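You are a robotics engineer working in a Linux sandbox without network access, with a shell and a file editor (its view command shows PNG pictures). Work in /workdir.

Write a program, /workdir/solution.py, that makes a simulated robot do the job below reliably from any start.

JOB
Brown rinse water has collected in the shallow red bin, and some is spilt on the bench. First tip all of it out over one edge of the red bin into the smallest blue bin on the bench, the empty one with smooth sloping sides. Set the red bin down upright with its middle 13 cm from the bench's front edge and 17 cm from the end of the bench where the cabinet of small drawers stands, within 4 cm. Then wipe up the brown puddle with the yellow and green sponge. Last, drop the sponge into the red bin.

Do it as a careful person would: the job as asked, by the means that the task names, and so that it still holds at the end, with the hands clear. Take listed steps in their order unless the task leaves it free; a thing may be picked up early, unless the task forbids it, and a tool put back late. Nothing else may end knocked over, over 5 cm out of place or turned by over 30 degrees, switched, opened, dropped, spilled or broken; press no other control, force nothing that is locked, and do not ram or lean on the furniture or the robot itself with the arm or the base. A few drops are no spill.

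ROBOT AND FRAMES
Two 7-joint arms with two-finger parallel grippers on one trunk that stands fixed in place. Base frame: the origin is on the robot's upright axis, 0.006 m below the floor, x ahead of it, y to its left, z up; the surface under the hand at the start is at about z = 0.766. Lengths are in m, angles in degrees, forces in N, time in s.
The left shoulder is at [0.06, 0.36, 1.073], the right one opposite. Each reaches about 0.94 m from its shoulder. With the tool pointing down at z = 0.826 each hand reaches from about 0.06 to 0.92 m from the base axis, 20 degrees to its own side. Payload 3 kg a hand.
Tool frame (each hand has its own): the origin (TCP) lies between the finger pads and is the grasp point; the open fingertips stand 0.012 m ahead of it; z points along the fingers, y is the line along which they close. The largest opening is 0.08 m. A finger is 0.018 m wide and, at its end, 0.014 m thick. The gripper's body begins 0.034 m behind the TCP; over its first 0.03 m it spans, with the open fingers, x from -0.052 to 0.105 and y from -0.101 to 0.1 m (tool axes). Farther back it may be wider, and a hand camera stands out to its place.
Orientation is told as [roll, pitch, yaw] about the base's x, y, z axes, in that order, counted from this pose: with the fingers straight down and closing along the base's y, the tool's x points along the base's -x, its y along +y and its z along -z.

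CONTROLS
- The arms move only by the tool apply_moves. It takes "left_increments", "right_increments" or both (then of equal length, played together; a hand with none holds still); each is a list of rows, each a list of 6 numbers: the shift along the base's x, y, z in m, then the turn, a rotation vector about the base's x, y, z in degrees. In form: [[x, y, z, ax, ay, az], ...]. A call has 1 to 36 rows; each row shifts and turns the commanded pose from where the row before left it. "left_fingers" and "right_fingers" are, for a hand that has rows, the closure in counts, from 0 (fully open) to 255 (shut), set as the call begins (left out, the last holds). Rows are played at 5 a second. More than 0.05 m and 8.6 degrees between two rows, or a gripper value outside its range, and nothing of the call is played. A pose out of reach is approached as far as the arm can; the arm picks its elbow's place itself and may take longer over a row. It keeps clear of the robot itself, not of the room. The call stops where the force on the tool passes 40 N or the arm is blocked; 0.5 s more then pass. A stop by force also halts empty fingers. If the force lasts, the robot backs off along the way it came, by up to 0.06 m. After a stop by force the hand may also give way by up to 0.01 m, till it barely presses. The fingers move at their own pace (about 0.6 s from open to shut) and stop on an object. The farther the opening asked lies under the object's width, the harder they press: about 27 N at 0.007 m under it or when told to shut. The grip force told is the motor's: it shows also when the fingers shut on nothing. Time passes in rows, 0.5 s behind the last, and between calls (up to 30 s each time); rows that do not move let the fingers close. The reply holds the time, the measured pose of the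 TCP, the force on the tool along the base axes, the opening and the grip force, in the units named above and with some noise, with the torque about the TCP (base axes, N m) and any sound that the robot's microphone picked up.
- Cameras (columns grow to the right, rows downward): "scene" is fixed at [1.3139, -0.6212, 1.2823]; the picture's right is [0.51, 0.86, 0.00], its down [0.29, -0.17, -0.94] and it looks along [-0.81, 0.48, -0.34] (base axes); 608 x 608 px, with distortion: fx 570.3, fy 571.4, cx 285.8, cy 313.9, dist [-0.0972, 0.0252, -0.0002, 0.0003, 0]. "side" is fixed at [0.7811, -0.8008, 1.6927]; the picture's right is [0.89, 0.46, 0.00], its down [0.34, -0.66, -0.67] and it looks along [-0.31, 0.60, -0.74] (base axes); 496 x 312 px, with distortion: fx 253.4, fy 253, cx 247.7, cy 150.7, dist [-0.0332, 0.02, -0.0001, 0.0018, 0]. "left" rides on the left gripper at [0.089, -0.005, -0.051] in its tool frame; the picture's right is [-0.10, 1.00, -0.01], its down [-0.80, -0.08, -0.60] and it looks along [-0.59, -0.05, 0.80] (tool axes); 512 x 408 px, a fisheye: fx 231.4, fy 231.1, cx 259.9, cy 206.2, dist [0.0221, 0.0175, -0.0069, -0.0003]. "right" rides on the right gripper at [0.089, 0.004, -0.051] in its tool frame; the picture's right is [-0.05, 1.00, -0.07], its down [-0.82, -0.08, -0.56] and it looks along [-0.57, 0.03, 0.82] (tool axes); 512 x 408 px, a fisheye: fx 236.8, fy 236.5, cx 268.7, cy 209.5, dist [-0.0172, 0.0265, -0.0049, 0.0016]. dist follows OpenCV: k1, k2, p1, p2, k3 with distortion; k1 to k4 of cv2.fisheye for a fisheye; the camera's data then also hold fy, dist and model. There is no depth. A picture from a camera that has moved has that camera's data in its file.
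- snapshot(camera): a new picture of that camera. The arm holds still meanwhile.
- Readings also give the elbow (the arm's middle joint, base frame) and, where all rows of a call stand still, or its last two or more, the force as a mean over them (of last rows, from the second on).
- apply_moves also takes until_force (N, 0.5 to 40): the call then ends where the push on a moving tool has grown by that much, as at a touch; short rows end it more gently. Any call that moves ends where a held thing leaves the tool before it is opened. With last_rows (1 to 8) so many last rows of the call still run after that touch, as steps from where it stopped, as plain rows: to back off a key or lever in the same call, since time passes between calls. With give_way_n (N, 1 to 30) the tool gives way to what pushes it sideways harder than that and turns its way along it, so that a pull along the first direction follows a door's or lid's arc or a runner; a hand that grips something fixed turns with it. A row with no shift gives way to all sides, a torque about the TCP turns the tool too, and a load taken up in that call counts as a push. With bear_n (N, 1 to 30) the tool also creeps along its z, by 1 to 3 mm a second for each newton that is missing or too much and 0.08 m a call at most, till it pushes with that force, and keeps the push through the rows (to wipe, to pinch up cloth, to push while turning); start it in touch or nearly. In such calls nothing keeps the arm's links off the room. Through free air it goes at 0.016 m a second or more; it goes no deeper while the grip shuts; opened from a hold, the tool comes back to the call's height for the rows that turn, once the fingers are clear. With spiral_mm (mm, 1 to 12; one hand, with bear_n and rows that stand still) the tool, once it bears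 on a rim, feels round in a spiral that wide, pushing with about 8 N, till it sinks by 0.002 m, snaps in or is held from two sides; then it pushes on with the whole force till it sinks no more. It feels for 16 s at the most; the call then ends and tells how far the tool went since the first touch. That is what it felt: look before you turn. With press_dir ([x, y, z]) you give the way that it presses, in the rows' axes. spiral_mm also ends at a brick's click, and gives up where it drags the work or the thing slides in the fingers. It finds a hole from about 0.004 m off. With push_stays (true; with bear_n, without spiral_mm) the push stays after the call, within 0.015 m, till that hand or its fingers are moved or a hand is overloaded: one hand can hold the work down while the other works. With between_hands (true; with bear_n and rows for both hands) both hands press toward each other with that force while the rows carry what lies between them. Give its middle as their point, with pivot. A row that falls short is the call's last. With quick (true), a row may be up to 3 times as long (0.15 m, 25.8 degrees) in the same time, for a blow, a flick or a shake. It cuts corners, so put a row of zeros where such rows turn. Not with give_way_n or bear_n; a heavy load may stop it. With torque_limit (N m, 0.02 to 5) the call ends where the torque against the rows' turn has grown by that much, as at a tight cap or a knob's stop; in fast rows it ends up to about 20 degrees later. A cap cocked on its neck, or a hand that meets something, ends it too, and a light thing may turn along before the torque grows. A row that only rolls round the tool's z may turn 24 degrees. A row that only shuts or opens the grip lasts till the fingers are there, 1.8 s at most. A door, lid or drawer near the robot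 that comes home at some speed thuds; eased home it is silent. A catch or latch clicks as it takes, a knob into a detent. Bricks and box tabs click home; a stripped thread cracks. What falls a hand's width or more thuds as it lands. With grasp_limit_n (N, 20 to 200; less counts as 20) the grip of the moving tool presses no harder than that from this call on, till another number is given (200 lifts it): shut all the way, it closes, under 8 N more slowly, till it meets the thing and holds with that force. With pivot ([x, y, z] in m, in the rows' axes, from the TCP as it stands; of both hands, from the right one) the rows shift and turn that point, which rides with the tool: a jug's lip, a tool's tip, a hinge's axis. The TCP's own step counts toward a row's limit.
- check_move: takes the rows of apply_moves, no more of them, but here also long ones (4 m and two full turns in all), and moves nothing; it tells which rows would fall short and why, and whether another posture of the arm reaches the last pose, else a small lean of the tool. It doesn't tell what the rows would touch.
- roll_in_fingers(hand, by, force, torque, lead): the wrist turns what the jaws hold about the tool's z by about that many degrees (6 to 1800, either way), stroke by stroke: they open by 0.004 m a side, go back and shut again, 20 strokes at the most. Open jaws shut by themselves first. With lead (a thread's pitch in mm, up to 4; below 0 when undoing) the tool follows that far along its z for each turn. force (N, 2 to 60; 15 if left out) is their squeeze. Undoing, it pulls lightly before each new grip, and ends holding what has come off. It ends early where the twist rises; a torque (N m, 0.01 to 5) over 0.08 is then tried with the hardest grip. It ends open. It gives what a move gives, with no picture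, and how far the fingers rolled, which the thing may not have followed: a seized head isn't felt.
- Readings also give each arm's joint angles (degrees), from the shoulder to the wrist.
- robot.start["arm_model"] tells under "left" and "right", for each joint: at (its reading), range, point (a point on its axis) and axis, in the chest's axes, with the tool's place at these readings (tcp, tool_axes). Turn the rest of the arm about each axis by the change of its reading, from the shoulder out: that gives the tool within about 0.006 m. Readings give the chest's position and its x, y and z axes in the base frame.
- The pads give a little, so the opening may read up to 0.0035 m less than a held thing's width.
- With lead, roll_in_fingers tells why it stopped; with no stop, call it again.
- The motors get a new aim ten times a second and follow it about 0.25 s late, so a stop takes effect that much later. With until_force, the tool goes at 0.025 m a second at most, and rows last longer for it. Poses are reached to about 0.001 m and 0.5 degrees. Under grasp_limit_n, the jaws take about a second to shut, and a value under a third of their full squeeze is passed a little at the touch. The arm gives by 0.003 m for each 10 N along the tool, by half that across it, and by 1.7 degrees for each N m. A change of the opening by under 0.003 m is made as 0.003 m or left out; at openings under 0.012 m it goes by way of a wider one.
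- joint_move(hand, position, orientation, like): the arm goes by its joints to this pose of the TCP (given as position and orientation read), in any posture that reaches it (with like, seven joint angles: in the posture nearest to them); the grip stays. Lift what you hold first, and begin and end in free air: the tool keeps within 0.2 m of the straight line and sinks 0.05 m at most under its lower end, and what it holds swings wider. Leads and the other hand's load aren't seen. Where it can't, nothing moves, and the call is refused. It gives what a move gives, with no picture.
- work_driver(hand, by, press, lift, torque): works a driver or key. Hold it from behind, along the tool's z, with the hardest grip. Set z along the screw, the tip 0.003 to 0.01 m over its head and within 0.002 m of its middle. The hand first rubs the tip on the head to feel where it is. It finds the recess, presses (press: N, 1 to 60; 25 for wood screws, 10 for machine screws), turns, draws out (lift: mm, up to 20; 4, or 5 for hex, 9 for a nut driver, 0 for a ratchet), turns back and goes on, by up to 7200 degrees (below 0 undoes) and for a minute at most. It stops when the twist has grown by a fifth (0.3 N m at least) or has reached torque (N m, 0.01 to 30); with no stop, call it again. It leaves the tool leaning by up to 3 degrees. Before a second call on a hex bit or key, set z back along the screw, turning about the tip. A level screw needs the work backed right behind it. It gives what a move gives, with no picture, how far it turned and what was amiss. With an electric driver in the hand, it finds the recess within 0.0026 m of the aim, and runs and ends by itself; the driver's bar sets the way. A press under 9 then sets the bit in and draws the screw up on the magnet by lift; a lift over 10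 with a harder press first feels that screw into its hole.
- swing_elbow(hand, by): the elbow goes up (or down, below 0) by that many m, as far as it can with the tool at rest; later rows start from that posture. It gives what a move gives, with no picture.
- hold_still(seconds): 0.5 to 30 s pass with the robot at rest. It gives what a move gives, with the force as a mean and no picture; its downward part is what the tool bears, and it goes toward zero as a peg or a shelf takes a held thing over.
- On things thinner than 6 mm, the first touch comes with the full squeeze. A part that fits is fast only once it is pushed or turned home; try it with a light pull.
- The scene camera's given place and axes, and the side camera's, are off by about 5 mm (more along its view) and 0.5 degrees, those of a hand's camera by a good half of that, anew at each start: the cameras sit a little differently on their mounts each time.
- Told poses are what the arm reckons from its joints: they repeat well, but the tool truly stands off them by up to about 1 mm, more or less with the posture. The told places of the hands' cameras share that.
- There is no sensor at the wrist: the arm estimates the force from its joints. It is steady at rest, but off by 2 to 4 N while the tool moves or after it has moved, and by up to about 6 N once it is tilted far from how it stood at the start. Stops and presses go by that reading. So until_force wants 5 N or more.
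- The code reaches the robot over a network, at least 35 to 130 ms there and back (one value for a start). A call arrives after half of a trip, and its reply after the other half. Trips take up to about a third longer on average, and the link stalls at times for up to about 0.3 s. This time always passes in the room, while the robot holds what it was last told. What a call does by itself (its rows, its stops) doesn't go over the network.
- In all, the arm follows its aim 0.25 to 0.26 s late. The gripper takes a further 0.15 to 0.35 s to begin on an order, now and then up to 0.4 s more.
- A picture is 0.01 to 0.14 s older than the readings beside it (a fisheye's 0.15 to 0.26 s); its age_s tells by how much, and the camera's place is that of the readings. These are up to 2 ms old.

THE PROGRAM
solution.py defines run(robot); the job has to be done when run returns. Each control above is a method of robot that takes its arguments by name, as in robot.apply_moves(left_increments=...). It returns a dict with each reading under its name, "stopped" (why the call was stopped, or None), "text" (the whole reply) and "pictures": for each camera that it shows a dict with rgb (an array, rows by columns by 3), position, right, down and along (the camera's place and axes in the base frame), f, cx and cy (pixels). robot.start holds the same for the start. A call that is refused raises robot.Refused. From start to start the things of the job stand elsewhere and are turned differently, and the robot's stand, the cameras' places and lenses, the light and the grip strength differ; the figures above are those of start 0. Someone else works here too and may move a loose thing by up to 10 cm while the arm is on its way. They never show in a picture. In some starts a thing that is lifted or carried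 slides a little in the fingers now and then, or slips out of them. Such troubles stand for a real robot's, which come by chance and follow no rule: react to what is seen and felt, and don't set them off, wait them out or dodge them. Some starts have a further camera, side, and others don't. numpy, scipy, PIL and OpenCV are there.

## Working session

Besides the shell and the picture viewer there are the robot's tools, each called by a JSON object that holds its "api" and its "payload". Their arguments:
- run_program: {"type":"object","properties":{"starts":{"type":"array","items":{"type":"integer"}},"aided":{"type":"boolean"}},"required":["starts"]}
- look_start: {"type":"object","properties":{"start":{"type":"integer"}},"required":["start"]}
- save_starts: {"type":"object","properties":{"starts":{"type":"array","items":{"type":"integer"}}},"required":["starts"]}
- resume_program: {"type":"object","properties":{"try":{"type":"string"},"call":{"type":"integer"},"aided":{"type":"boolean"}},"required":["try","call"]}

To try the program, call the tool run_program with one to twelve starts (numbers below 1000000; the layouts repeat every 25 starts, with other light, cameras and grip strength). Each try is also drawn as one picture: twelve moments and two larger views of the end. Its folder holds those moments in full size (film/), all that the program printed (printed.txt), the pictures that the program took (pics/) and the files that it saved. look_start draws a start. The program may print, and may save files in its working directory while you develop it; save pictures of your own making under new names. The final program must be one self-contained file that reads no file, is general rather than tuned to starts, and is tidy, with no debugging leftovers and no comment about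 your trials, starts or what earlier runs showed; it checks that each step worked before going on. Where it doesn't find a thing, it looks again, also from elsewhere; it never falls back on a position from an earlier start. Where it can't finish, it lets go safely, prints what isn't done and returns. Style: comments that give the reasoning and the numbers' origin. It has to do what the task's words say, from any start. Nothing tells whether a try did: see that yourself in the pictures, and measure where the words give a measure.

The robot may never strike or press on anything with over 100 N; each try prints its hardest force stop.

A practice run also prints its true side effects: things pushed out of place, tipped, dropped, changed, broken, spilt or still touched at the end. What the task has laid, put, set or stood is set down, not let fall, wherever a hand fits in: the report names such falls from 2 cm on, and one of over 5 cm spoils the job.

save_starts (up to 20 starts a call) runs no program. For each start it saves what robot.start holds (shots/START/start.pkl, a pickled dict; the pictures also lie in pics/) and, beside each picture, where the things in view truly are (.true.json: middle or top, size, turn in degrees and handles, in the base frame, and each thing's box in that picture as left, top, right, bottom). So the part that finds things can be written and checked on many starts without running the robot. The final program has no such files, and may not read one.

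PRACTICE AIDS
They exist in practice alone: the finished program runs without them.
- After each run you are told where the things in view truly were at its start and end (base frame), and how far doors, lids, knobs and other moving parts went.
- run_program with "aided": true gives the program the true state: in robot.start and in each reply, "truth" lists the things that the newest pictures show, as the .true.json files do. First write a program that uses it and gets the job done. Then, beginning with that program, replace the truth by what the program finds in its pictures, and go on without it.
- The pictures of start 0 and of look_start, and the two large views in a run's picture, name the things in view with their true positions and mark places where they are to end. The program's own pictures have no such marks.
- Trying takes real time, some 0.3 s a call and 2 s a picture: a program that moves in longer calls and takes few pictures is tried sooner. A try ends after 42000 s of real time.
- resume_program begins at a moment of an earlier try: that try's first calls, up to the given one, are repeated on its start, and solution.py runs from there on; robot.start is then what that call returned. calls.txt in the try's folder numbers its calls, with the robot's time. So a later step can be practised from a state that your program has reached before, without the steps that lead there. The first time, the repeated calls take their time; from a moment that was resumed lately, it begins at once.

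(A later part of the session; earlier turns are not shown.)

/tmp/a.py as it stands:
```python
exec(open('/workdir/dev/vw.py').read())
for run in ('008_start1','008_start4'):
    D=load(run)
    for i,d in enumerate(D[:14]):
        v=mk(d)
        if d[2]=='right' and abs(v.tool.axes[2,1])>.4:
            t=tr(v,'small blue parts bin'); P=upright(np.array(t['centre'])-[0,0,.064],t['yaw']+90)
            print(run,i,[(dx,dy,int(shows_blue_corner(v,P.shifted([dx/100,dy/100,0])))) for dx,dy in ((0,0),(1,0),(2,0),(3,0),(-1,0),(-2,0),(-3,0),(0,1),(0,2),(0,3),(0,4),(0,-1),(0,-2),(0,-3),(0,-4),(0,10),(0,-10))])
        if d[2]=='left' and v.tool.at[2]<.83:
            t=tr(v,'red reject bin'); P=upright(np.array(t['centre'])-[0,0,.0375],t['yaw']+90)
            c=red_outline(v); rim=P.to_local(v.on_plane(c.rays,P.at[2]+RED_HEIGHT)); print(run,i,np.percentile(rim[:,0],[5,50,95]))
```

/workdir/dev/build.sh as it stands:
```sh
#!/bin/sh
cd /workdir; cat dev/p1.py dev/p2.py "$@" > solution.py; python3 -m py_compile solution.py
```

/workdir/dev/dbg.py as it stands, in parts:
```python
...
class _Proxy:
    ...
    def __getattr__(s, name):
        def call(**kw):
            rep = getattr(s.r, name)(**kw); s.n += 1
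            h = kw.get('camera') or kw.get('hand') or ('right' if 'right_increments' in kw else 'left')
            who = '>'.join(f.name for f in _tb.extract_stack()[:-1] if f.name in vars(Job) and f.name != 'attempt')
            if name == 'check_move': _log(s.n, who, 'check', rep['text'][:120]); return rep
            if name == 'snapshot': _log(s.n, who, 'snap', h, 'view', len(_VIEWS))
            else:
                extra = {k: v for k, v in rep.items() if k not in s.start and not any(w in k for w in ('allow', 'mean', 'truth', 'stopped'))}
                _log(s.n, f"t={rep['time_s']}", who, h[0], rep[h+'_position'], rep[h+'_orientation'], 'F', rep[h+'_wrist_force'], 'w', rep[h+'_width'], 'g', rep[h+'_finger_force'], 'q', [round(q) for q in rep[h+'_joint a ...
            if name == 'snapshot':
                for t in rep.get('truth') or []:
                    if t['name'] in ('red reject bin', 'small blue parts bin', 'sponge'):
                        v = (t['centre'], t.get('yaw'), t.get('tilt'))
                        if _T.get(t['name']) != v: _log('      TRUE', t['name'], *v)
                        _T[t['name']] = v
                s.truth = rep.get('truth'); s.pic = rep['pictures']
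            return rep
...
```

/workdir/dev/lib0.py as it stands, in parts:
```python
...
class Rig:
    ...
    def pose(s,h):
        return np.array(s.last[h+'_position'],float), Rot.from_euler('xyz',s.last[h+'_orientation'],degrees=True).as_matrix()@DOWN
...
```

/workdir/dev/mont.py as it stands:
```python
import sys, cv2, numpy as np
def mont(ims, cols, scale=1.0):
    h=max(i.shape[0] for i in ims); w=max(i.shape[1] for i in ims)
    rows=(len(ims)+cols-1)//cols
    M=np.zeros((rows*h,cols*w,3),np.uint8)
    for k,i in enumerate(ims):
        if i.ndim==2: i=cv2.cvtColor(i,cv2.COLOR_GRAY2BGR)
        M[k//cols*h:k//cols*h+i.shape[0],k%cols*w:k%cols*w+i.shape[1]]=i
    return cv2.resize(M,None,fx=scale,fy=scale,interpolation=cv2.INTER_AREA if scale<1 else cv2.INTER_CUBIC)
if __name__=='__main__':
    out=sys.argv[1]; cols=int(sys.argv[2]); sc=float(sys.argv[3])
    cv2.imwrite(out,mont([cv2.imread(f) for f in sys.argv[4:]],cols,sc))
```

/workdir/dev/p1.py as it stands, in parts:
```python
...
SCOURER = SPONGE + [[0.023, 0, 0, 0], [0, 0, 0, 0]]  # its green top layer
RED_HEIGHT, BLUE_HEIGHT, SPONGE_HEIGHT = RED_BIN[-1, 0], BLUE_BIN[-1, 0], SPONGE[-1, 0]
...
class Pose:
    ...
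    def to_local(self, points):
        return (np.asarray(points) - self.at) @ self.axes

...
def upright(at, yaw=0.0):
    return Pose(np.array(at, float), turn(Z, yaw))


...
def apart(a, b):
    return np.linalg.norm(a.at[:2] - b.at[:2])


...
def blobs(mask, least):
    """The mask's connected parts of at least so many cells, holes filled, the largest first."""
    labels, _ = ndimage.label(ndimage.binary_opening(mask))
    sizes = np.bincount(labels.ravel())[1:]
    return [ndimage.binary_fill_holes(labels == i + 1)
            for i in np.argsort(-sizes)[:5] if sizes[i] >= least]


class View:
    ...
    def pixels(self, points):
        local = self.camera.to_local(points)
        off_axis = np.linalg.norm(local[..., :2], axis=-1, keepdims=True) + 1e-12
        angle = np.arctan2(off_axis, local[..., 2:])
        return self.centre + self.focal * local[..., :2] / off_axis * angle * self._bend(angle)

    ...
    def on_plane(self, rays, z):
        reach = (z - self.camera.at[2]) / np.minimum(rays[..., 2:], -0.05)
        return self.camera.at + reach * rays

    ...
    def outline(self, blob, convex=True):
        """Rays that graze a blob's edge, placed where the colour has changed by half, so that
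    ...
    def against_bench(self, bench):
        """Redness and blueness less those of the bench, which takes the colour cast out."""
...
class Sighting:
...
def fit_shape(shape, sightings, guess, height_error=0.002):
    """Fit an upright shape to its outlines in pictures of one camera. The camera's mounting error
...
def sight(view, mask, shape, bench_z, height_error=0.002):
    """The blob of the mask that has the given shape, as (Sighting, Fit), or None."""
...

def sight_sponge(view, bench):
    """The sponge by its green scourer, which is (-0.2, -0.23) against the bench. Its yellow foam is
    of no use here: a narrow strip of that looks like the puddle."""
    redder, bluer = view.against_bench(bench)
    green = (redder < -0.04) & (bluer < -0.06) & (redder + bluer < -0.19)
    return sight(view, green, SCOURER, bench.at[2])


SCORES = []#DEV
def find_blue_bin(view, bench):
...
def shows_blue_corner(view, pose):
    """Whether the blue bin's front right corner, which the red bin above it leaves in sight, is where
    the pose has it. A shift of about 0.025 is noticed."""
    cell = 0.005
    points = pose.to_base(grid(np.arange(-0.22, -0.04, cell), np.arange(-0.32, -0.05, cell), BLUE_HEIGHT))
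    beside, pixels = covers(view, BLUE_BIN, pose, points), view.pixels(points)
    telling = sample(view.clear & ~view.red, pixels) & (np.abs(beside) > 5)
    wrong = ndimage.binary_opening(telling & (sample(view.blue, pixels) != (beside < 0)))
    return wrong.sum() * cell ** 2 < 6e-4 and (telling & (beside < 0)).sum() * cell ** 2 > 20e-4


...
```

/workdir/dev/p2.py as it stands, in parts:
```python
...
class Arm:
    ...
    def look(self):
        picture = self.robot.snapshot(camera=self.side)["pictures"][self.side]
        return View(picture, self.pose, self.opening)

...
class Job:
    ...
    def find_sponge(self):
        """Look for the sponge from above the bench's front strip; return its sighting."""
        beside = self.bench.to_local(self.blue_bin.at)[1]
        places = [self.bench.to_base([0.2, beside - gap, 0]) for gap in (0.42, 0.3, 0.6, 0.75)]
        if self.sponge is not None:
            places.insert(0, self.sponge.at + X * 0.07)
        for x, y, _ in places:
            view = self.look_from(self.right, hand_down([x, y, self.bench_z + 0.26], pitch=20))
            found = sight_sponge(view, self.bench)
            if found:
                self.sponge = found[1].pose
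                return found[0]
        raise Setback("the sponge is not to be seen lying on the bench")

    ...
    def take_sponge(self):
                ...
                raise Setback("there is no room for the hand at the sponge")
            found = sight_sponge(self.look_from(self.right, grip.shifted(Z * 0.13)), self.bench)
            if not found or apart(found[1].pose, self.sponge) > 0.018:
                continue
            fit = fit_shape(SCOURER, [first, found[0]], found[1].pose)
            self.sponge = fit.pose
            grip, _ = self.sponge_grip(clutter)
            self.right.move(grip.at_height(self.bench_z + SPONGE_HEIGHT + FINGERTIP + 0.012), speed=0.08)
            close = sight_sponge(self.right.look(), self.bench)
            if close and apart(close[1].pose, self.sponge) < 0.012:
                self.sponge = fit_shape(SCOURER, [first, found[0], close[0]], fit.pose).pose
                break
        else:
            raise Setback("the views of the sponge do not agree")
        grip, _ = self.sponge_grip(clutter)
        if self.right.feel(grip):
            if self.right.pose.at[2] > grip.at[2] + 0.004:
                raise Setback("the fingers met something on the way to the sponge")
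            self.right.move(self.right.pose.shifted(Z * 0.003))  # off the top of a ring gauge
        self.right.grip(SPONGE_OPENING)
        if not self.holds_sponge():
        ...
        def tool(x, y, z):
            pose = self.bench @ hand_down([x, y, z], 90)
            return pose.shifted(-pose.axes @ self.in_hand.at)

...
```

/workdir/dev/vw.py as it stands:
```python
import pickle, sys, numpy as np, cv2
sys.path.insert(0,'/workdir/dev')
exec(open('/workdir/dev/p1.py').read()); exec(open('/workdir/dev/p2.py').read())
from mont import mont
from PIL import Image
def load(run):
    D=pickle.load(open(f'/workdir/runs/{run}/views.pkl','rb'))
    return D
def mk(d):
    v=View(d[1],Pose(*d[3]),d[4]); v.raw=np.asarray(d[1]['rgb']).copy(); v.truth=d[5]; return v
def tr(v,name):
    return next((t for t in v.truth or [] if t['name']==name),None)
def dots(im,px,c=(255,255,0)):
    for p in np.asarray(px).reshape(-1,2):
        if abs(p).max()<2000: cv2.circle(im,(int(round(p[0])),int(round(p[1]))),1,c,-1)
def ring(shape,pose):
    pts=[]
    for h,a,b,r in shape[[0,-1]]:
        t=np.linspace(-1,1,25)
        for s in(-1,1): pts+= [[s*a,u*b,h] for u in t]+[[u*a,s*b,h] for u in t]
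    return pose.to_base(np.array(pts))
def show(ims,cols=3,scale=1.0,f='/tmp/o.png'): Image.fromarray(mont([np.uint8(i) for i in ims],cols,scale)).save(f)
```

```bash
cd /workdir && sed -i 's/(np.abs(beside) > 5)/(np.abs(beside) > 8)/; s/cell \*\* 2 < 6e-4 and/cell ** 2 < 3e-4 and/' dev/p1.py && python3 /tmp/a.py | cut -c1-250 && python3 - <<'E'
s=open('/workdir/dev/dbg.py').read()
s=s.replace("if f.name in vars(Job) and f.name != 'attempt')","if f.name in vars(Job) and f.name not in ('attempt','empty_and_place_red_bin','look_from','carry','bring_sponge'))").replace("who = '>'.join(f.name","who = '>'.join(f.name.replace('_red_bin','').replace('_sponge','S')")
open('/workdir/dev/dbg.py','w').write(s)
E
sh dev/build.sh dev/dbg.py
```

```text
008_start1 5 [-0.06836777 -0.06834813 -0.06826405]
008_start1 9 [-0.06781915 -0.06779908 -0.06775999]
008_start1 11 [(0, 0, 1), (1, 0, 0), (2, 0, 0), (3, 0, 0), (-1, 0, 1), (-2, 0, 1), (-3, 0, 1), (0, 1, 1), (0, 2, 1), (0, 3, 1), (0, 4, 0), (0, -1, 1), (0, -2, 1), (0, -3, 1), (0, -4, 1), (0, 10, 0), (0, -10, 0)]
008_start1 13 [(0, 0, 1), (1, 0, 0), (2, 0, 0), (3, 0, 0), (-1, 0, 1), (-2, 0, 1), (-3, 0, 1), (0, 1, 1), (0, 2, 1), (0, 3, 1), (0, 4, 0), (0, -1, 1), (0, -2, 1), (0, -3, 1), (0, -4, 1), (0, 10, 0), (0, -10, 0)]
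008_start4 5 [-0.06985622 -0.06956664 -0.06945481]
008_start4 7 [(0, 0, 1), (1, 0, 0), (2, 0, 0), (3, 0, 0), (-1, 0, 1), (-2, 0, 1), (-3, 0, 1), (0, 1, 1), (0, 2, 1), (0, 3, 1), (0, 4, 0), (0, -1, 1), (0, -2, 1), (0, -3, 1), (0, -4, 1), (0, 10, 0), (0, -10, 0)]
008_start4 9 [(0, 0, 1), (1, 0, 0), (2, 0, 0), (3, 0, 0), (-1, 0, 1), (-2, 0, 1), (-3, 0, 1), (0, 1, 1), (0, 2, 1), (0, 3, 1), (0, 4, 0), (0, -1, 1), (0, -2, 0), (0, -3, 1), (0, -4, 1), (0, 10, 0), (0, -10, 0)]
008_start4 11 [(0, 0, 1), (1, 0, 0), (2, 0, 0), (3, 0, 0), (-1, 0, 1), (-2, 0, 1), (-3, 0, 1), (0, 1, 1), (0, 2, 1), (0, 3, 1), (0, 4, 0), (0, -1, 1), (0, -2, 0), (0, -3, 1), (0, -4, 1), (0, 10, 0), (0, -10, 0)]
008_start4 13 [(0, 0, 1), (1, 0, 0), (2, 0, 0), (3, 0, 0), (-1, 0, 1), (-2, 0, 1), (-3, 0, 1), (0, 1, 1), (0, 2, 1), (0, 3, 1), (0, 4, 0), (0, -1, 1), (0, -2, 1), (0, -3, 1), (0, -4, 1), (0, 10, 0), (0, -10, 0)]
```

{"api": "run_program", "payload": {"starts": [1,4,10], "aided": true}}

```text
start 1: the program ran to its end; ended at 131 s after 65 calls; force stops 0; side effects: none; picture: runs/009_start1/film.png
truly, at the start (base frame, m): red reject bin middle [0.546, 0.387, 0.792], turned -94.0 degrees; small blue parts bin middle [0.543, -0.07, 0.819], turned -93.0 degrees; packing bench front top [0.515, -0.412, 0.755], turned -95.0 degrees; sponge middle [0.455, -0.496, 0.771]; scale power key middle [0.722, 0.225, 0.819], slid to -0.0 (shut 0.0, open 0.002); tare key middle [0.725, 0.271, 0.819], slid to -0.0 (shut 0.0, open 0.002)
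truly, at the end (base frame, m): red reject bin middle [0.582, 0.388, 0.792], turned -95.0 degrees; small blue parts bin middle [0.543, -0.07, 0.819], turned -93.0 degrees; packing bench front top [0.515, -0.412, 0.755], turned -95.0 degrees; sponge middle [0.578, 0.331, 0.775]; tare key middle [0.725, 0.271, 0.819], slid to -0.0 (shut 0.0, open 0.002); ring gauge middle [0.704, -0.373, 0.761], turned -140.0 degrees; scale power key middle [0.722, 0.225, 0.819], slid to -0.0 (shut 0.0, open 0.002); no-go ring gauge middle [0.644, -0.501, 0.761], turned -120.0 degrees; parts scale middle [0.829, 0.315, 0.799], turned -93.0 degrees; steel shaft middle [0.825, -0.25, 0.773], turned -12.0 degrees; steel shaft middle [0.85, -0.271, 0.773], turned -10.0 degrees; steel shaft middle [0.838, -0.168, 0.777], turned -2.0 degrees; steel shaft middle [0.84, -0.442, 0.787], turned 8.0 degrees; steel shaft middle [0.856, -0.231, 0.773], turned -5.0 degrees; steel shaft middle [0.86, -0.216, 0.773], turned -7.0 degrees; steel shaft middle [0.869, -0.201, 0.778], turned -6.0 degrees
truly, parts that move: scale power key slides from 0 (shut) to 2 (open) mm: -0 at the start, -0 to -0 on the way, -0 at the end; tare key slides from 0 (shut) to 2 (open) mm: -0 at the start, -0 to -0 on the way, -0 at the end
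True True True True

start 4: the program ran to its end; ended at 232 s after 136 calls; force stops 0; side effects: sponge was laid on the spill, not wiped over it; picture: runs/009_start4/film.png
truly, at the start (base frame, m): red reject bin middle [0.562, 0.344, 0.799], turned -60.0 degrees; small blue parts bin middle [0.542, -0.114, 0.827], turned -98.0 degrees; packing bench front top [0.514, -0.468, 0.762], turned -95.0 degrees; sponge middle [0.607, -0.419, 0.778]; tare key middle [0.776, 0.225, 0.826], slid to -0.0 (shut 0.0, open 0.002); scale power key middle [0.774, 0.179, 0.826], slid to -0.0 (shut 0.0, open 0.002)
truly, at the end (base frame, m): red reject bin middle [0.592, 0.332, 0.799], turned -95.0 degrees; small blue parts bin middle [0.542, -0.114, 0.827], turned -98.0 degrees; packing bench front top [0.514, -0.468, 0.762], turned -95.0 degrees; sponge middle [0.607, -0.419, 0.778]; ring gauge middle [0.669, -0.5, 0.769], turned -125.0 degrees; no-go ring gauge middle [0.637, -0.569, 0.769], turned -143.0 degrees; steel shaft middle [0.853, -0.471, 0.794], turned -9.0 degrees; tare key middle [0.776, 0.225, 0.826], slid to -0.0 (shut 0.0, open 0.002); steel shaft middle [0.825, -0.309, 0.78], turned -12.0 degrees; dull steel blank middle [0.839, -0.559, 0.795], turned -9.0 degrees; nylon shaft rest middle [0.846, -0.515, 0.781], turned -99.0 degrees; scale power key middle [0.774, 0.179, 0.826], slid to -0.0 (shut 0.0, open 0.002); steel shaft middle [0.85, -0.33, 0.78], turned -11.0 degrees; steel shaft middle [0.856, -0.291, 0.78], turned -5.0 degrees; steel shaft middle [0.86, -0.275, 0.78], turned -8.0 degrees; steel shaft middle [0.838, -0.227, 0.784], turned -2.0 degrees
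truly, parts that move: tare key slides from 0 (shut) to 2 (open) mm: -0 at the start, -0 to -0 on the way, -0 at the end; scale power key slides from 0 (shut) to 2 (open) mm: -0 at the start, -0 to -0 on the way, -0 at the end
wipe: the views of the sponge do not agree
wipe: the views of the sponge do not agree
wipe: the views of the sponge do not agree
wipe: the views of the sponge do not agree
True True False False

start 10: the program ran to its end; ended at 232 s after 137 calls; force stops 0; side effects: none; picture: runs/009_start10/film.png
truly, at the start (base frame, m): red reject bin middle [0.593, 0.371, 0.805], turned 96.0 degrees; small blue parts bin middle [0.601, 0.008, 0.833], turned -79.0 degrees; packing bench front top [0.638, -0.346, 0.768], turned -85.0 degrees; sponge middle [0.713, -0.406, 0.784]
truly, at the end (base frame, m): red reject bin middle [0.57, 0.455, 0.805], turned 95.0 degrees; small blue parts bin middle [0.601, 0.008, 0.833], turned -79.0 degrees; packing bench front top [0.638, -0.346, 0.768], turned -85.0 degrees; sponge middle [0.583, 0.407, 0.788]; tare key middle [0.761, 0.42, 0.832], slid to -0.0 (shut 0.0, open 0.002); scale power key middle [0.748, 0.376, 0.832], slid to -0.0 (shut 0.0, open 0.002); ring gauge middle [0.831, -0.326, 0.775], turned -75.0 degrees; no-go ring gauge middle [0.803, -0.437, 0.775], turned -70.0 degrees; parts scale middle [0.873, 0.439, 0.813], turned -107.0 degrees; steel shaft middle [0.915, -0.133, 0.786], turned -2.0 degrees; steel shaft middle [0.943, -0.149, 0.786], turned 0.0 degrees; steel shaft middle [0.914, -0.05, 0.791], turned 8.0 degrees; steel shaft middle [0.943, -0.109, 0.786], turned 5.0 degrees; steel shaft middle [0.944, -0.093, 0.786], turned 3.0 degrees; steel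 shaft middle [0.95, -0.077, 0.792], turned 4.0 degrees
truly, parts that move: scale power key slides from 0 (shut) to 2 (open) mm: -0 at the start, -0 to -0 on the way, -0 at the end; tare key slides from 0 (shut) to 2 (open) mm: -0 at the start, -0 to -0 on the way, -0 at the end
wipe: the views of the sponge do not agree
wipe: the views of the sponge do not agree
True True True True
```

View /workdir/runs/009_start1/film.png

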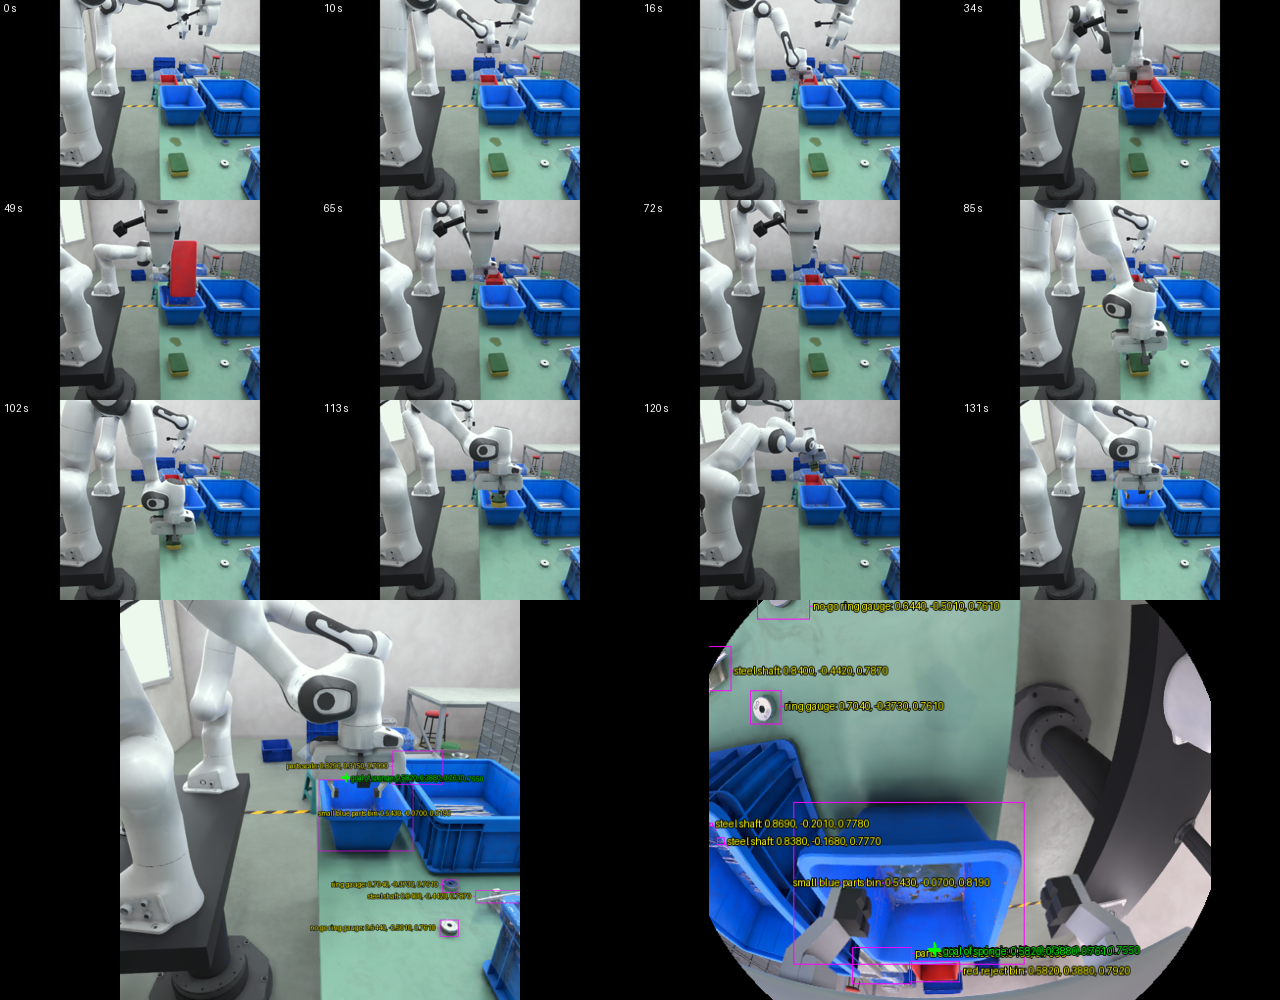

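```bash
cd /workdir; grep real runs/009_*/log.txt; sed -n '/^20 /,$p' runs/009_start1/log.txt | cut -c1-220
```

```text
runs/009_start1/log.txt:real 2760
runs/009_start10/log.txt:real 5995
runs/009_start4/log.txt:real 5760
20 t=33.5 pour l [0.4744, -0.1812, 0.9827] [-0.1, 0.0, -93.5] F [0.2, 1.2, -2.7] w 0.0029 g 22.4 q [34, 30, 23, 92, -13, 60, -34]  
21 pour snap right view 7
      TRUE red reject bin [0.537, -0.185, 0.966] -94.0 0
22 t=38.0 pour>tip l [0.4728, -0.2176, 1.0028] [0.2, -45.0, -93.7] F [-0.7, 2.3, -4.0] w 0.0029 g 22.3 q [4, 34, 54, 112, 22, 15, -69]  
23 t=43.8 pour>tip l [0.4772, -0.1559, 1.0282] [0.1, -76.2, -93.6] F [-1.7, 2.4, -3.5] w 0.0029 g 22.2 q [-28, 72, 86, 127, 24, -3, -101]  
24 t=49.4 pour>tip l [0.4821, -0.0803, 1.0391] [180.0, -74.1, 86.5] F [-2.9, 3.2, -3.0] w 0.0029 g 22.0 q [-44, 98, 90, 131, 50, 13, -146]  
25 t=53.0 pour l [0.4821, -0.0804, 1.0391] [180.0, -74.1, 86.4] F [-3.0, 3.3, -3.0] w 0.0029 g 22.3 q [-44, 98, 90, 131, 50, 12, -146]  
26 t=58.1 pour>tip l [0.4755, -0.1822, 0.9833] [-0.1, -0.2, -93.4] F [-0.4, 0.3, -3.0] w 0.0029 g 22.1 q [41, 29, 14, 92, -7, 60, -37]  
27 t=65.3 set_down l [0.519, 0.3943, 0.8431] [0.2, 0.1, -94.2] F [-0.4, 1.5, -1.8] w 0.0029 g 22.3 q [6, 11, -10, 145, 4, 24, -102]  
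28 t=68.7 set_down l [0.5192, 0.3935, 0.8086] [0.0, 0.0, -94.8] F [0.0, -0.1, -0.8] w 0.0029 g 21.6 q [7, 17, -10, 144, 9, 19, -105] STOP stopped in row 14 (left hand): the force on the tool changed by as much as was ask
29 t=69.8 set_down l [0.5192, 0.3935, 0.8086] [0.0, 0.0, -94.8] F [0.1, 0.0, -0.7] w 0.0299 g 0.1 q [7, 17, -10, 144, 9, 19, -105]  
30 t=72.0 set_down l [0.5188, 0.3936, 0.9779] [0.0, 0.0, -94.7] F [-0.2, -0.2, -0.3] w 0.0299 g 0.1 q [8, -8, -13, 142, -2, 45, -97]  
31 t=75.6 red_bin_is_placed>find l [0.583, 0.3881, 1.0585] [-0.1, 28.0, 0.1] F [-2.3, 0.9, -0.9] w 0.0299 g 0.1 q [7, 14, -11, 99, 1, 95, -4]  
32 red_bin_is_placed>find snap left view 8
      TRUE red reject bin [0.582, 0.388, 0.792] -95.0 0
    fit_shape [0.581, 0.3889, 0.7568] yaw -4.6 tilt 0.0 share 1.00
33 t=76.5 wipe>takeS r [0.3707, -0.5087, 1.2072] [29.9, -0.1, -0.1] F [-0.6, 0.3, -0.2] w 0.0799 g 0.0 q [-4, -33, -28, 128, 12, 96, -26]  
34 t=79.0 wipe>takeS>findS r [0.585, -0.4951, 1.0181] [-0.1, 20.1, 0.0] F [0.5, 2.0, 1.8] w 0.0799 g 0.2 q [4, 14, -18, 106, -1, 80, -14]  
35 wipe>takeS>findS snap right view 9
    fit_shape [0.4559, -0.4961, 0.7577] yaw -0.4 tilt 0.0 share 1.00
    find_brown [(626, [0.054, -0.938], [0.104, -0.87])]
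36 t=82.8 wipe>takeS r [0.455, -0.4969, 0.9154] [-0.1, 0.1, 89.7] F [0.3, 0.3, 0.8] w 0.0799 g 0.0 q [4, -7, -24, 152, -5, 34, -105]  
37 wipe>takeS snap right view 10
    fit_shape [0.4552, -0.4946, 0.7579] yaw -0.3 tilt 0.0 share 1.00
    fit_shape [0.4551, -0.4959, 0.7578] yaw -0.3 tilt 0.0 share 1.00
38 t=84.9 wipe>takeS r [0.4556, -0.4962, 0.8134] [0.1, 0.0, 89.6] F [-1.2, 0.6, 1.1] w 0.0799 g 0.0 q [3, 12, -19, 152, 14, 17, -118]  
39 wipe>takeS snap right view 11
    fit_shape [0.4543, -0.4926, 0.7579] yaw 0.3 tilt 0.0 share 0.78
    fit_shape [0.456, -0.4962, 0.7578] yaw -0.2 tilt 0.0 share 0.80
40 t=86.8 wipe>takeS r [0.4556, -0.496, 0.7857] [0.1, 0.1, 89.6] F [-0.6, -0.2, 2.6] w 0.0799 g 0.1 q [1, 18, -15, 150, 21, 13, -124]  
41 t=88.4 wipe>takeS r [0.4559, -0.4961, 0.7862] [0.0, 0.1, 89.6] F [-0.7, 0.4, 4.8] w 0.0389 g 6.3 q [1, 18, -15, 151, 21, 13, -124]  
42 t=89.4 wipe>takeS r [0.4558, -0.496, 0.8151] [0.0, 0.1, 89.6] F [-1.3, 0.6, 2.3] w 0.0385 g 5.1 q [4, 12, -20, 152, 14, 17, -119]  
43 t=92.1 wipe>look_pastS r [0.4804, -0.3002, 0.9777] [0.1, -0.3, 85.8] F [0.3, 0.2, 1.0] w 0.0385 g 5.3 q [17, -13, -9, 148, -2, 45, -76]  
44 wipe>look_pastS snap right view 12
      TRUE sponge [0.48, -0.3, 0.96] None None
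45 t=93.2 wipe>wipe_over r [0.5441, -0.3453, 0.9783] [0.0, 0.0, 85.8] F [0.1, 0.3, 0.7] w 0.0385 g 5.8 q [14, -4, -13, 138, -1, 46, -83]  
46 t=95.4 wipe>wipe_over r [0.5445, -0.3439, 0.8004] [0.0, 0.1, 85.3] F [-0.2, 0.3, 1.5] w 0.0385 g 5.8 q [12, 21, -8, 139, 8, 20, -89]  
47 t=96.8 wipe>wipe_over r [0.5447, -0.3439, 0.7844] [-0.1, 0.2, 85.9] F [-0.1, 0.7, 5.6] w 0.0389 g 6.9 q [11, 23, -7, 139, 9, 18, -90]  
48 t=101.6 wipe>wipe_over r [0.4574, -0.3465, 0.7807] [-0.3, -0.2, 85.5] F [3.3, 0.4, 6.4] w 0.0389 g 7.1 q [10, 16, -6, 155, 12, 9, -92]  
49 t=106.3 wipe>wipe_over r [0.5141, -0.3342, 0.7807] [0.2, -0.2, 85.5] F [-3.9, 0.5, 5.9] w 0.0389 g 6.6 q [12, 21, -7, 144, 10, 15, -90]  
50 t=107.5 wipe>wipe_over r [0.5145, -0.3347, 0.8088] [0.1, -0.2, 85.5] F [0.0, 1.4, 0.5] w 0.0385 g 5.8 q [13, 16, -8, 145, 8, 19, -88]  
51 t=109.5 wipe>look_pastS r [0.4816, -0.3003, 0.9779] [0.0, -0.1, 85.5] F [0.4, -0.7, 0.6] w 0.0385 g 5.4 q [16, -13, -8, 148, -2, 45, -76]  
52 wipe>look_pastS snap right view 13
      TRUE sponge [0.482, -0.3, 0.96] None None
    find_brown []
53 t=110.8 dropS>red_bin_is_placed>find l [0.5806, 0.3896, 1.058] [-0.1, 28.0, 0.0] F [0.1, 0.4, -1.5] w 0.0299 g 0.1 q [7, 14, -11, 100, 1, 94, -4]  
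54 dropS>red_bin_is_placed>find snap left view 14
    fit_shape [0.5808, 0.3889, 0.7567] yaw -4.6 tilt 0.0 share 1.00
55 t=113.3 dropS l [0.3991, 0.6805, 1.2008] [0.1, 0.1, -0.2] F [-0.6, -0.7, -0.4] w 0.0299 g 0.0 q [-6, -20, -32, 118, -11, 80, -34]  
56 t=114.5 dropS r [0.4814, -0.3004, 0.9773] [0.1, -0.2, 85.5] F [-0.4, 0.4, 0.4] w 0.0385 g 5.8 q [16, -13, -8, 148, -2, 45, -76]  
57 dropS>drop_pose check right hand would fall short: row 1, 2 (row 1: the arm is stretched; short by 0.086 m and 0.0 degrees; no clear posture r
58 dropS>drop_pose check right hand would fall short: row 1, 2 (row 1: the arm is stretched; short by 0.024 m and 0.0 degrees; no clear posture r
59 dropS>drop_pose check every row is in reach
60 t=119.9 dropS r [0.5715, 0.3154, 0.9774] [-12.4, -17.9, 87.5] F [-0.9, -0.8, 0.2] w 0.0385 g 5.1 q [50, 53, 5, 58, -6, 47, -30]  
61 t=121.9 dropS r [0.5726, 0.3162, 0.8691] [-12.5, -18.4, 87.6] F [-0.7, -1.0, 1.0] w 0.0385 g 5.8 q [50, 61, 5, 59, -7, 37, -30]  
62 t=123.0 dropS r [0.5728, 0.3159, 0.8687] [-12.4, -18.3, 87.5] F [-0.7, -0.4, 0.3] w 0.0799 g 0.0 q [50, 62, 5, 59, -7, 38, -30]  
63 t=128.0 dropS r [0.4821, -0.3003, 0.9778] [-0.2, -0.2, 85.3] F [-0.1, 0.9, -1.0] w 0.0799 g 0.0 q [14, -13, -7, 148, -2, 44, -76]  
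64 t=130.9 dropS>sponge_is_in>find l [0.5817, 0.3882, 1.057] [0.3, 27.8, 0.2] F [-2.5, 1.0, -1.4] w 0.0299 g 0.0 q [8, 14, -12, 100, 1, 94, -4]  
65 dropS>sponge_is_in>find snap left view 15
      TRUE sponge [0.578, 0.331, 0.775] None None
    fit_shape [0.5812, 0.3889, 0.7569] yaw -4.5 tilt 0.0 share 1.00
real 2760
```

```bash
cd /workdir && sed -n '/^33 /,/^46 /p' runs/009_start4/log.txt | cut -c1-150; sed -n '/^33 /,/^46 /p' runs/009_start10/log.txt | cut -c1-150;
cat > /tmp/a.py <<'E'
exec(open('/workdir/dev/vw.py').read())
ims=[]
for run in ('009_start4','009_start10'):
    D=load(run)
    for i in (9,10,11):
        v=mk(D[i]); im=v.raw
        t=tr(mk(D[1]),'packing bench front'); B=upright(t['top'],t['yaw']+90)@upright([-.13,.975,0])
        redder, bluer = v.against_bench(B)
        green = (redder < -0.04) & (bluer < -0.06) & (redder + bluer < -0.19)
        for b in blobs(green,150): dots(im,v.pixels(v.camera.at+v.outline(b)),(255,0,255))
        ims.append(im)
show(ims)
E
python3 /tmp/a.py
```

```text
33 t=77.7 wipe>takeS r [0.3616, -0.5497, 1.2088] [29.9, 0.1, -0.2] F [1.6, 1.3, 1.9] w 0.0801 g 0.2 q [-7, -29, -30, 124, 11, 98, -32]  
34 t=80.2 wipe>takeS>findS r [0.5831, -0.5391, 1.0183] [0.0, 19.9, 0.1] F [1.7, -0.1, 0.0] w 0.0801 g 0.2 q [1, 16, -19, 104, -1, 80, -19]  
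35 wipe>takeS>findS snap right view 9
    fit_shape [0.6076, -0.4188, 0.7586] yaw -19.1 tilt 0.0 share 0.98
    find_brown [(648, [0.05, -0.934], [0.104, -0.866])]
36 t=83.6 wipe>takeS r [0.6075, -0.419, 0.9152] [0.1, 0.1, 70.7] F [1.2, -0.2, 0.3] w 0.0801 g 0.1 q [2, 13, -8, 127, 3, 40, -79]  
37 wipe>takeS snap right view 10
    fit_shape [0.6081, -0.4182, 0.7592] yaw -19.1 tilt 0.0 share 1.00
    fit_shape [0.6069, -0.4179, 0.7599] yaw -19.1 tilt 0.0 share 0.98
38 t=85.7 wipe>takeS r [0.6072, -0.4179, 0.8138] [-0.2, 0.2, 71.2] F [1.2, 0.0, 2.2] w 0.0801 g 0.0 q [0, 26, -6, 127, 5, 28, -81]  
39 wipe>takeS snap right view 11
    fit_shape [0.6113, -0.4122, 0.7493] yaw 69.8 tilt 0.0 share 0.64
40 t=89.4 wipe>takeS>findS r [0.6764, -0.4176, 1.0173] [-0.2, 19.8, -0.3] F [0.3, -0.6, 1.6] w 0.0801 g 0.0 q [8, 28, -16, 85, 5, 87, -8]  
41 wipe>takeS>findS snap right view 12
    fit_shape [0.607, -0.4201, 0.759] yaw -18.9 tilt 0.0 share 1.00
42 t=92.8 wipe>takeS r [0.6026, -0.4349, 0.9156] [0.3, 0.0, 71.2] F [0.9, -0.3, 1.2] w 0.0801 g 0.1 q [1, 13, -9, 127, 3, 40, -81]  
43 wipe>takeS snap right view 13
    fit_shape [0.6084, -0.4176, 0.759] yaw -19.1 tilt 0.0 share 0.90
    fit_shape [0.6061, -0.4179, 0.7597] yaw -19.1 tilt 0.0 share 0.90
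44 t=94.9 wipe>takeS r [0.6012, -0.4326, 0.8134] [-0.2, 0.1, 71.2] F [0.5, 0.0, -0.5] w 0.0801 g 0.1 q [-1, 25, -6, 128, 6, 27, -83]  
45 wipe>takeS snap right view 14
    fit_shape [0.5732, -0.5183, 0.7621] yaw -19.0 tilt 0.0 share 0.46
46 t=98.6 wipe>takeS>findS r [0.6762, -0.4171, 1.0179] [0.2, 19.8, -0.1] F [1.7, 1.0, 0.2] w 0.0801 g 0.0 q [7, 28, -15, 85, 5, 87, -8]  
33 t=81.4 wipe>takeS r [0.4977, -0.4516, 1.2166] [30.2, 0.3, -0.4] F [0.7, 1.2, -0.8] w 0.08 g 0.0 q [-2, -15, -19, 115, 23, 91, -22]  
34 t=84.0 wipe>takeS>findS r [0.7136, -0.4031, 1.0263] [0.0, 20.2, -0.2] F [-1.2, 1.8, -0.1] w 0.08 g 0.0 q [5, 36, -12, 71, 5, 94, -6]  
35 wipe>takeS>findS snap right view 9
    fit_shape [0.7098, -0.4053, 0.7664] yaw -61.5 tilt 0.0 share 1.00
    find_brown [(643, [0.054, -0.935], [0.106, -0.867])]
36 t=86.6 wipe>takeS r [0.7092, -0.4052, 0.9238] [-0.2, -0.1, 28.7] F [-1.5, -0.2, 0.1] w 0.08 g 0.1 q [2, 27, -7, 104, 4, 49, -35]  
37 wipe>takeS snap right view 10
    fit_shape [0.7117, -0.404, 0.7657] yaw -61.2 tilt 0.0 share 1.00
    fit_shape [0.7098, -0.4044, 0.765] yaw -61.3 tilt 0.0 share 1.00
38 t=89.1 wipe>takeS r [0.7105, -0.4044, 0.8226] [0.2, 0.2, 28.7] F [-1.2, -1.0, -0.8] w 0.08 g 0.1 q [1, 38, -6, 103, 5, 40, -36]  
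39 wipe>takeS snap right view 11
    fit_shape [0.7094, -0.3991, 0.7588] yaw 28.6 tilt 0.0 share 0.63
40 t=92.0 wipe>takeS>findS r [0.7743, -0.405, 1.0229] [0.6, 18.4, 2.1] F [-1.1, -1.1, 0.0] w 0.08 g 0.0 q [0, 59, -9, 32, 6, 108, -7]  EXTRA {'right h
41 wipe>takeS>findS snap right view 12
    fit_shape [0.7096, -0.4055, 0.7663] yaw -61.4 tilt 0.0 share 1.00
42 t=94.7 wipe>takeS r [0.7097, -0.4053, 0.9242] [-0.3, 0.0, 28.4] F [0.0, 1.1, 0.3] w 0.08 g 0.1 q [2, 27, -6, 103, 3, 50, -34]  
43 wipe>takeS snap right view 13
    fit_shape [0.7123, -0.4041, 0.766] yaw -61.3 tilt 0.0 share 1.00
    fit_shape [0.7096, -0.4019, 0.7661] yaw -61.3 tilt 0.0 share 1.00
44 t=96.9 wipe>takeS r [0.71, -0.4016, 0.8218] [-0.2, 0.0, 28.8] F [0.1, -1.0, 0.2] w 0.08 g 0.1 q [1, 37, -5, 104, 4, 39, -35]  
45 wipe>takeS snap right view 14
    fit_shape [0.7085, -0.3996, 0.7594] yaw 28.9 tilt 0.0 share 0.64
46 t=100.0 wipe>takeS>findS r [0.7737, -0.4018, 1.0235] [0.5, 18.7, 1.9] F [-0.2, -0.1, -1.4] w 0.08 g 0.0 q [0, 60, -8, 30, 6, 109, -7]  EXTRA {'righ
```

View /tmp/o.png

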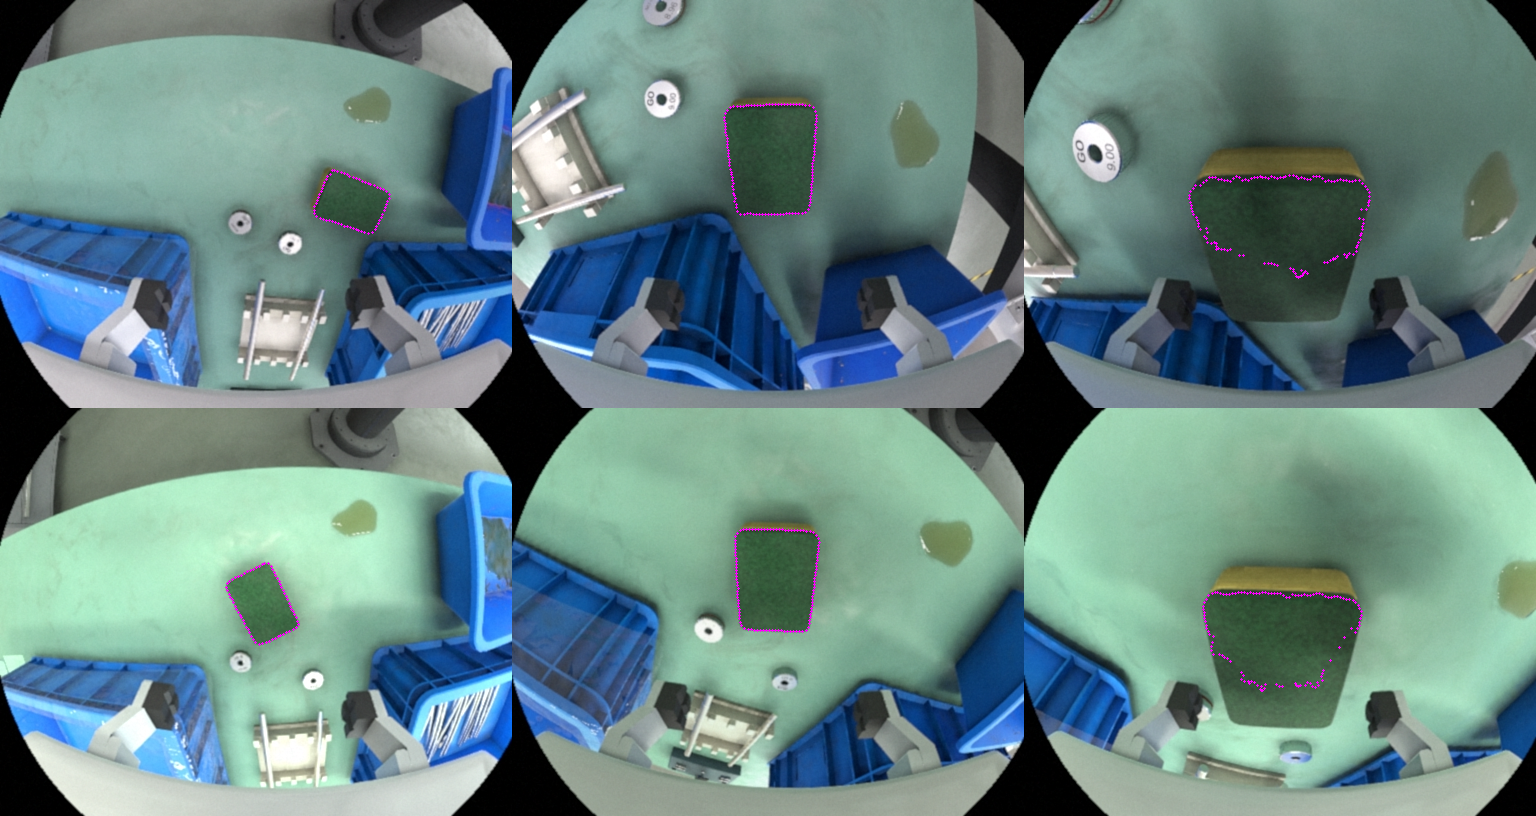

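```bash
cd /workdir && python3 - <<'E'
s=open('dev/p1.py').read()
a=s.index('def sight_sponge'); b=s.index('SCORES = []')
s=s[:a]+'''def scourer_mask(view, bench):
    """The sponge shows by its green scourer, which is (-0.2, -0.23) against the bench. Its yellow foam
    is of no use here: a narrow strip of that looks like the puddle."""
    redder, bluer = view.against_bench(bench)
    return (redder < -0.04) & (bluer < -0.06) & (redder + bluer < -0.19)


def sight_sponge(view, bench):
    return sight(view, scourer_mask(view, bench), SCOURER, bench.at[2])


def sponge_outline(view, bench):
    """The sponge from just above it: only the half nearer the camera, as the other one turns grey."""
    found = blobs(scourer_mask(view, bench), 2000)
    rays = view.outline(found[0]) if found else np.empty((0, 3))
    rays = rays[view.tool.to_local(view.on_plane(rays, bench.at[2] + SPONGE_HEIGHT))[:, 0] > 0.018]
    return Sighting(view, rays) if len(rays) > 30 else None


'''+s[b:]
open('dev/p1.py','w').write(s)
s=open('dev/p2.py').read()
s=s.replace('''            close = sight_sponge(self.right.look(), self.bench)
            if close and apart(close[1].pose, self.sponge) < 0.012:
                self.sponge = fit_shape(SCOURER, [first, found[0], close[0]], fit.pose).pose
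                break
''','''            close = sponge_outline(self.right.look(), self.bench)
            fit = close and fit_shape(SCOURER, [first, found[0], close], fit.pose)
            if fit and fit.share > 0.55:
                self.sponge = fit.pose
                break
''').replace("self.sponge.at + X * 0.07","self.sponge.at + X * 0.02")
open('dev/p2.py','w').write(s)
E
cat > /tmp/a.py <<'E'
exec(open('/workdir/dev/vw.py').read())
for run in ('009_start1','009_start4','009_start10'):
    D=load(run); t=tr(mk(D[1]),'packing bench front'); B=upright(t['top'],t['yaw']+90)@upright([-.13,.975,0]); n=0
    for i,d in enumerate(D):
        if d[2]=='right' and d[3][0][2]<.84 and n<6:
            n+=1; v=[mk(x) for x in D[i-2:i+1]]
            a,b=sight_sponge(v[0],B),sight_sponge(v[1],B); c=sponge_outline(v[2],B)
            f2=fit_shape(SCOURER,[a[0],b[0]],b[1].pose)
            f=c and fit_shape(SCOURER,[a[0],b[0],c],f2.pose)
            T=np.array(tr(v[0],'sponge')['centre'])
            print(run,i,c and len(c.rays),(f2.pose.at-T)[:2].round(4),f and ((f.pose.at-T)[:2].round(4),round(f.share,2),f.mount.round(4)))
E
python3 /tmp/a.py; grep -m1 EXTRA runs/009_start10/log.txt | cut -c150-600
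cat > dev/dry.py <<'E'

Job.tip = lambda *a, **k: None
E
```

```text
009_start1 11 85 [-0.0002  0.0004] (array([ 0.0008, -0.0001]), np.float64(0.96), array([ 0.0038, -0.0016,  0.0022, -0.005 , -0.0126,  0.0003]))
009_start4 11 98 [0.0001 0.0007] (array([0.0011, 0.0003]), np.float64(0.69), array([ 0.0021, -0.0012,  0.0006, -0.005 , -0.0087, -0.0005]))
009_start4 14 70 [-0.0005  0.0006] (array([-0.0003,  0.0002]), np.float64(0.83), array([ 0.0025,  0.0012,  0.0004, -0.    , -0.0071, -0.0002]))
009_start4 17 76 [-0.0001  0.0009] (array([0.0001, 0.0008]), np.float64(0.79), array([ 0.0015,  0.0012, -0.    , -0.0021, -0.0054, -0.0003]))
009_start4 20 70 [-0.0002  0.0004] (array([-0.0001,  0.0003]), np.float64(0.8), array([ 0.0014,  0.0006, -0.0001, -0.0013, -0.0038, -0.    ]))
009_start4 23 73 [-0.0005  0.0014] (array([-0.0004,  0.001 ]), np.float64(0.84), array([ 0.0023,  0.002 , -0.    ,  0.0005, -0.0062, -0.0004]))
009_start4 26 72 [-0.001   0.0009] (array([-0.0008,  0.0005]), np.float64(0.92), array([ 0.0028,  0.0017,  0.0001,  0.0004, -0.0071, -0.0003]))
009_start10 11 82 [-0.0032  0.0013] (array([-0.002 ,  0.0006]), np.float64(0.8), array([ 0.0034, -0.002 ,  0.0003, -0.0054, -0.0128, -0.0015]))
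009_start10 14 81 [-0.0033  0.0037] (array([-0.0023,  0.0039]), np.float64(0.8), array([ 0.0019,  0.0009, -0.0012, -0.008 , -0.0083, -0.0002]))
009_start10 17 79 [-0.0042  0.0013] (array([-0.0034, -0.0003]), np.float64(0.77), array([ 0.0054, -0.0017,  0.0008, -0.0019, -0.0172,  0.0003]))
009_start10 20 82 [-0.0038  0.0019] (array([-0.0025,  0.0012]), np.float64(0.79), array([ 0.0038, -0.001 , -0.    , -0.0067, -0.013 ,  0.0003]))
009_start10 23 81 [-0.0038  0.0032] (array([-0.0031,  0.0029]), np.float64(0.83), array([ 0.0029,  0.0008, -0.0009, -0.0051, -0.0087, -0.0002]))
009_start10 26 83 [-0.003   0.0013] (array([-0.0021,  0.0002]), np.float64(0.81), array([ 0.004 , -0.0018,  0.0005, -0.0035, -0.0144,  0.0002]))
hand out of reach, approached as far as the arm can': 'row 9 (row 9: the arm is stretched; short by 0.006 m and 2.0 degrees)'}
```

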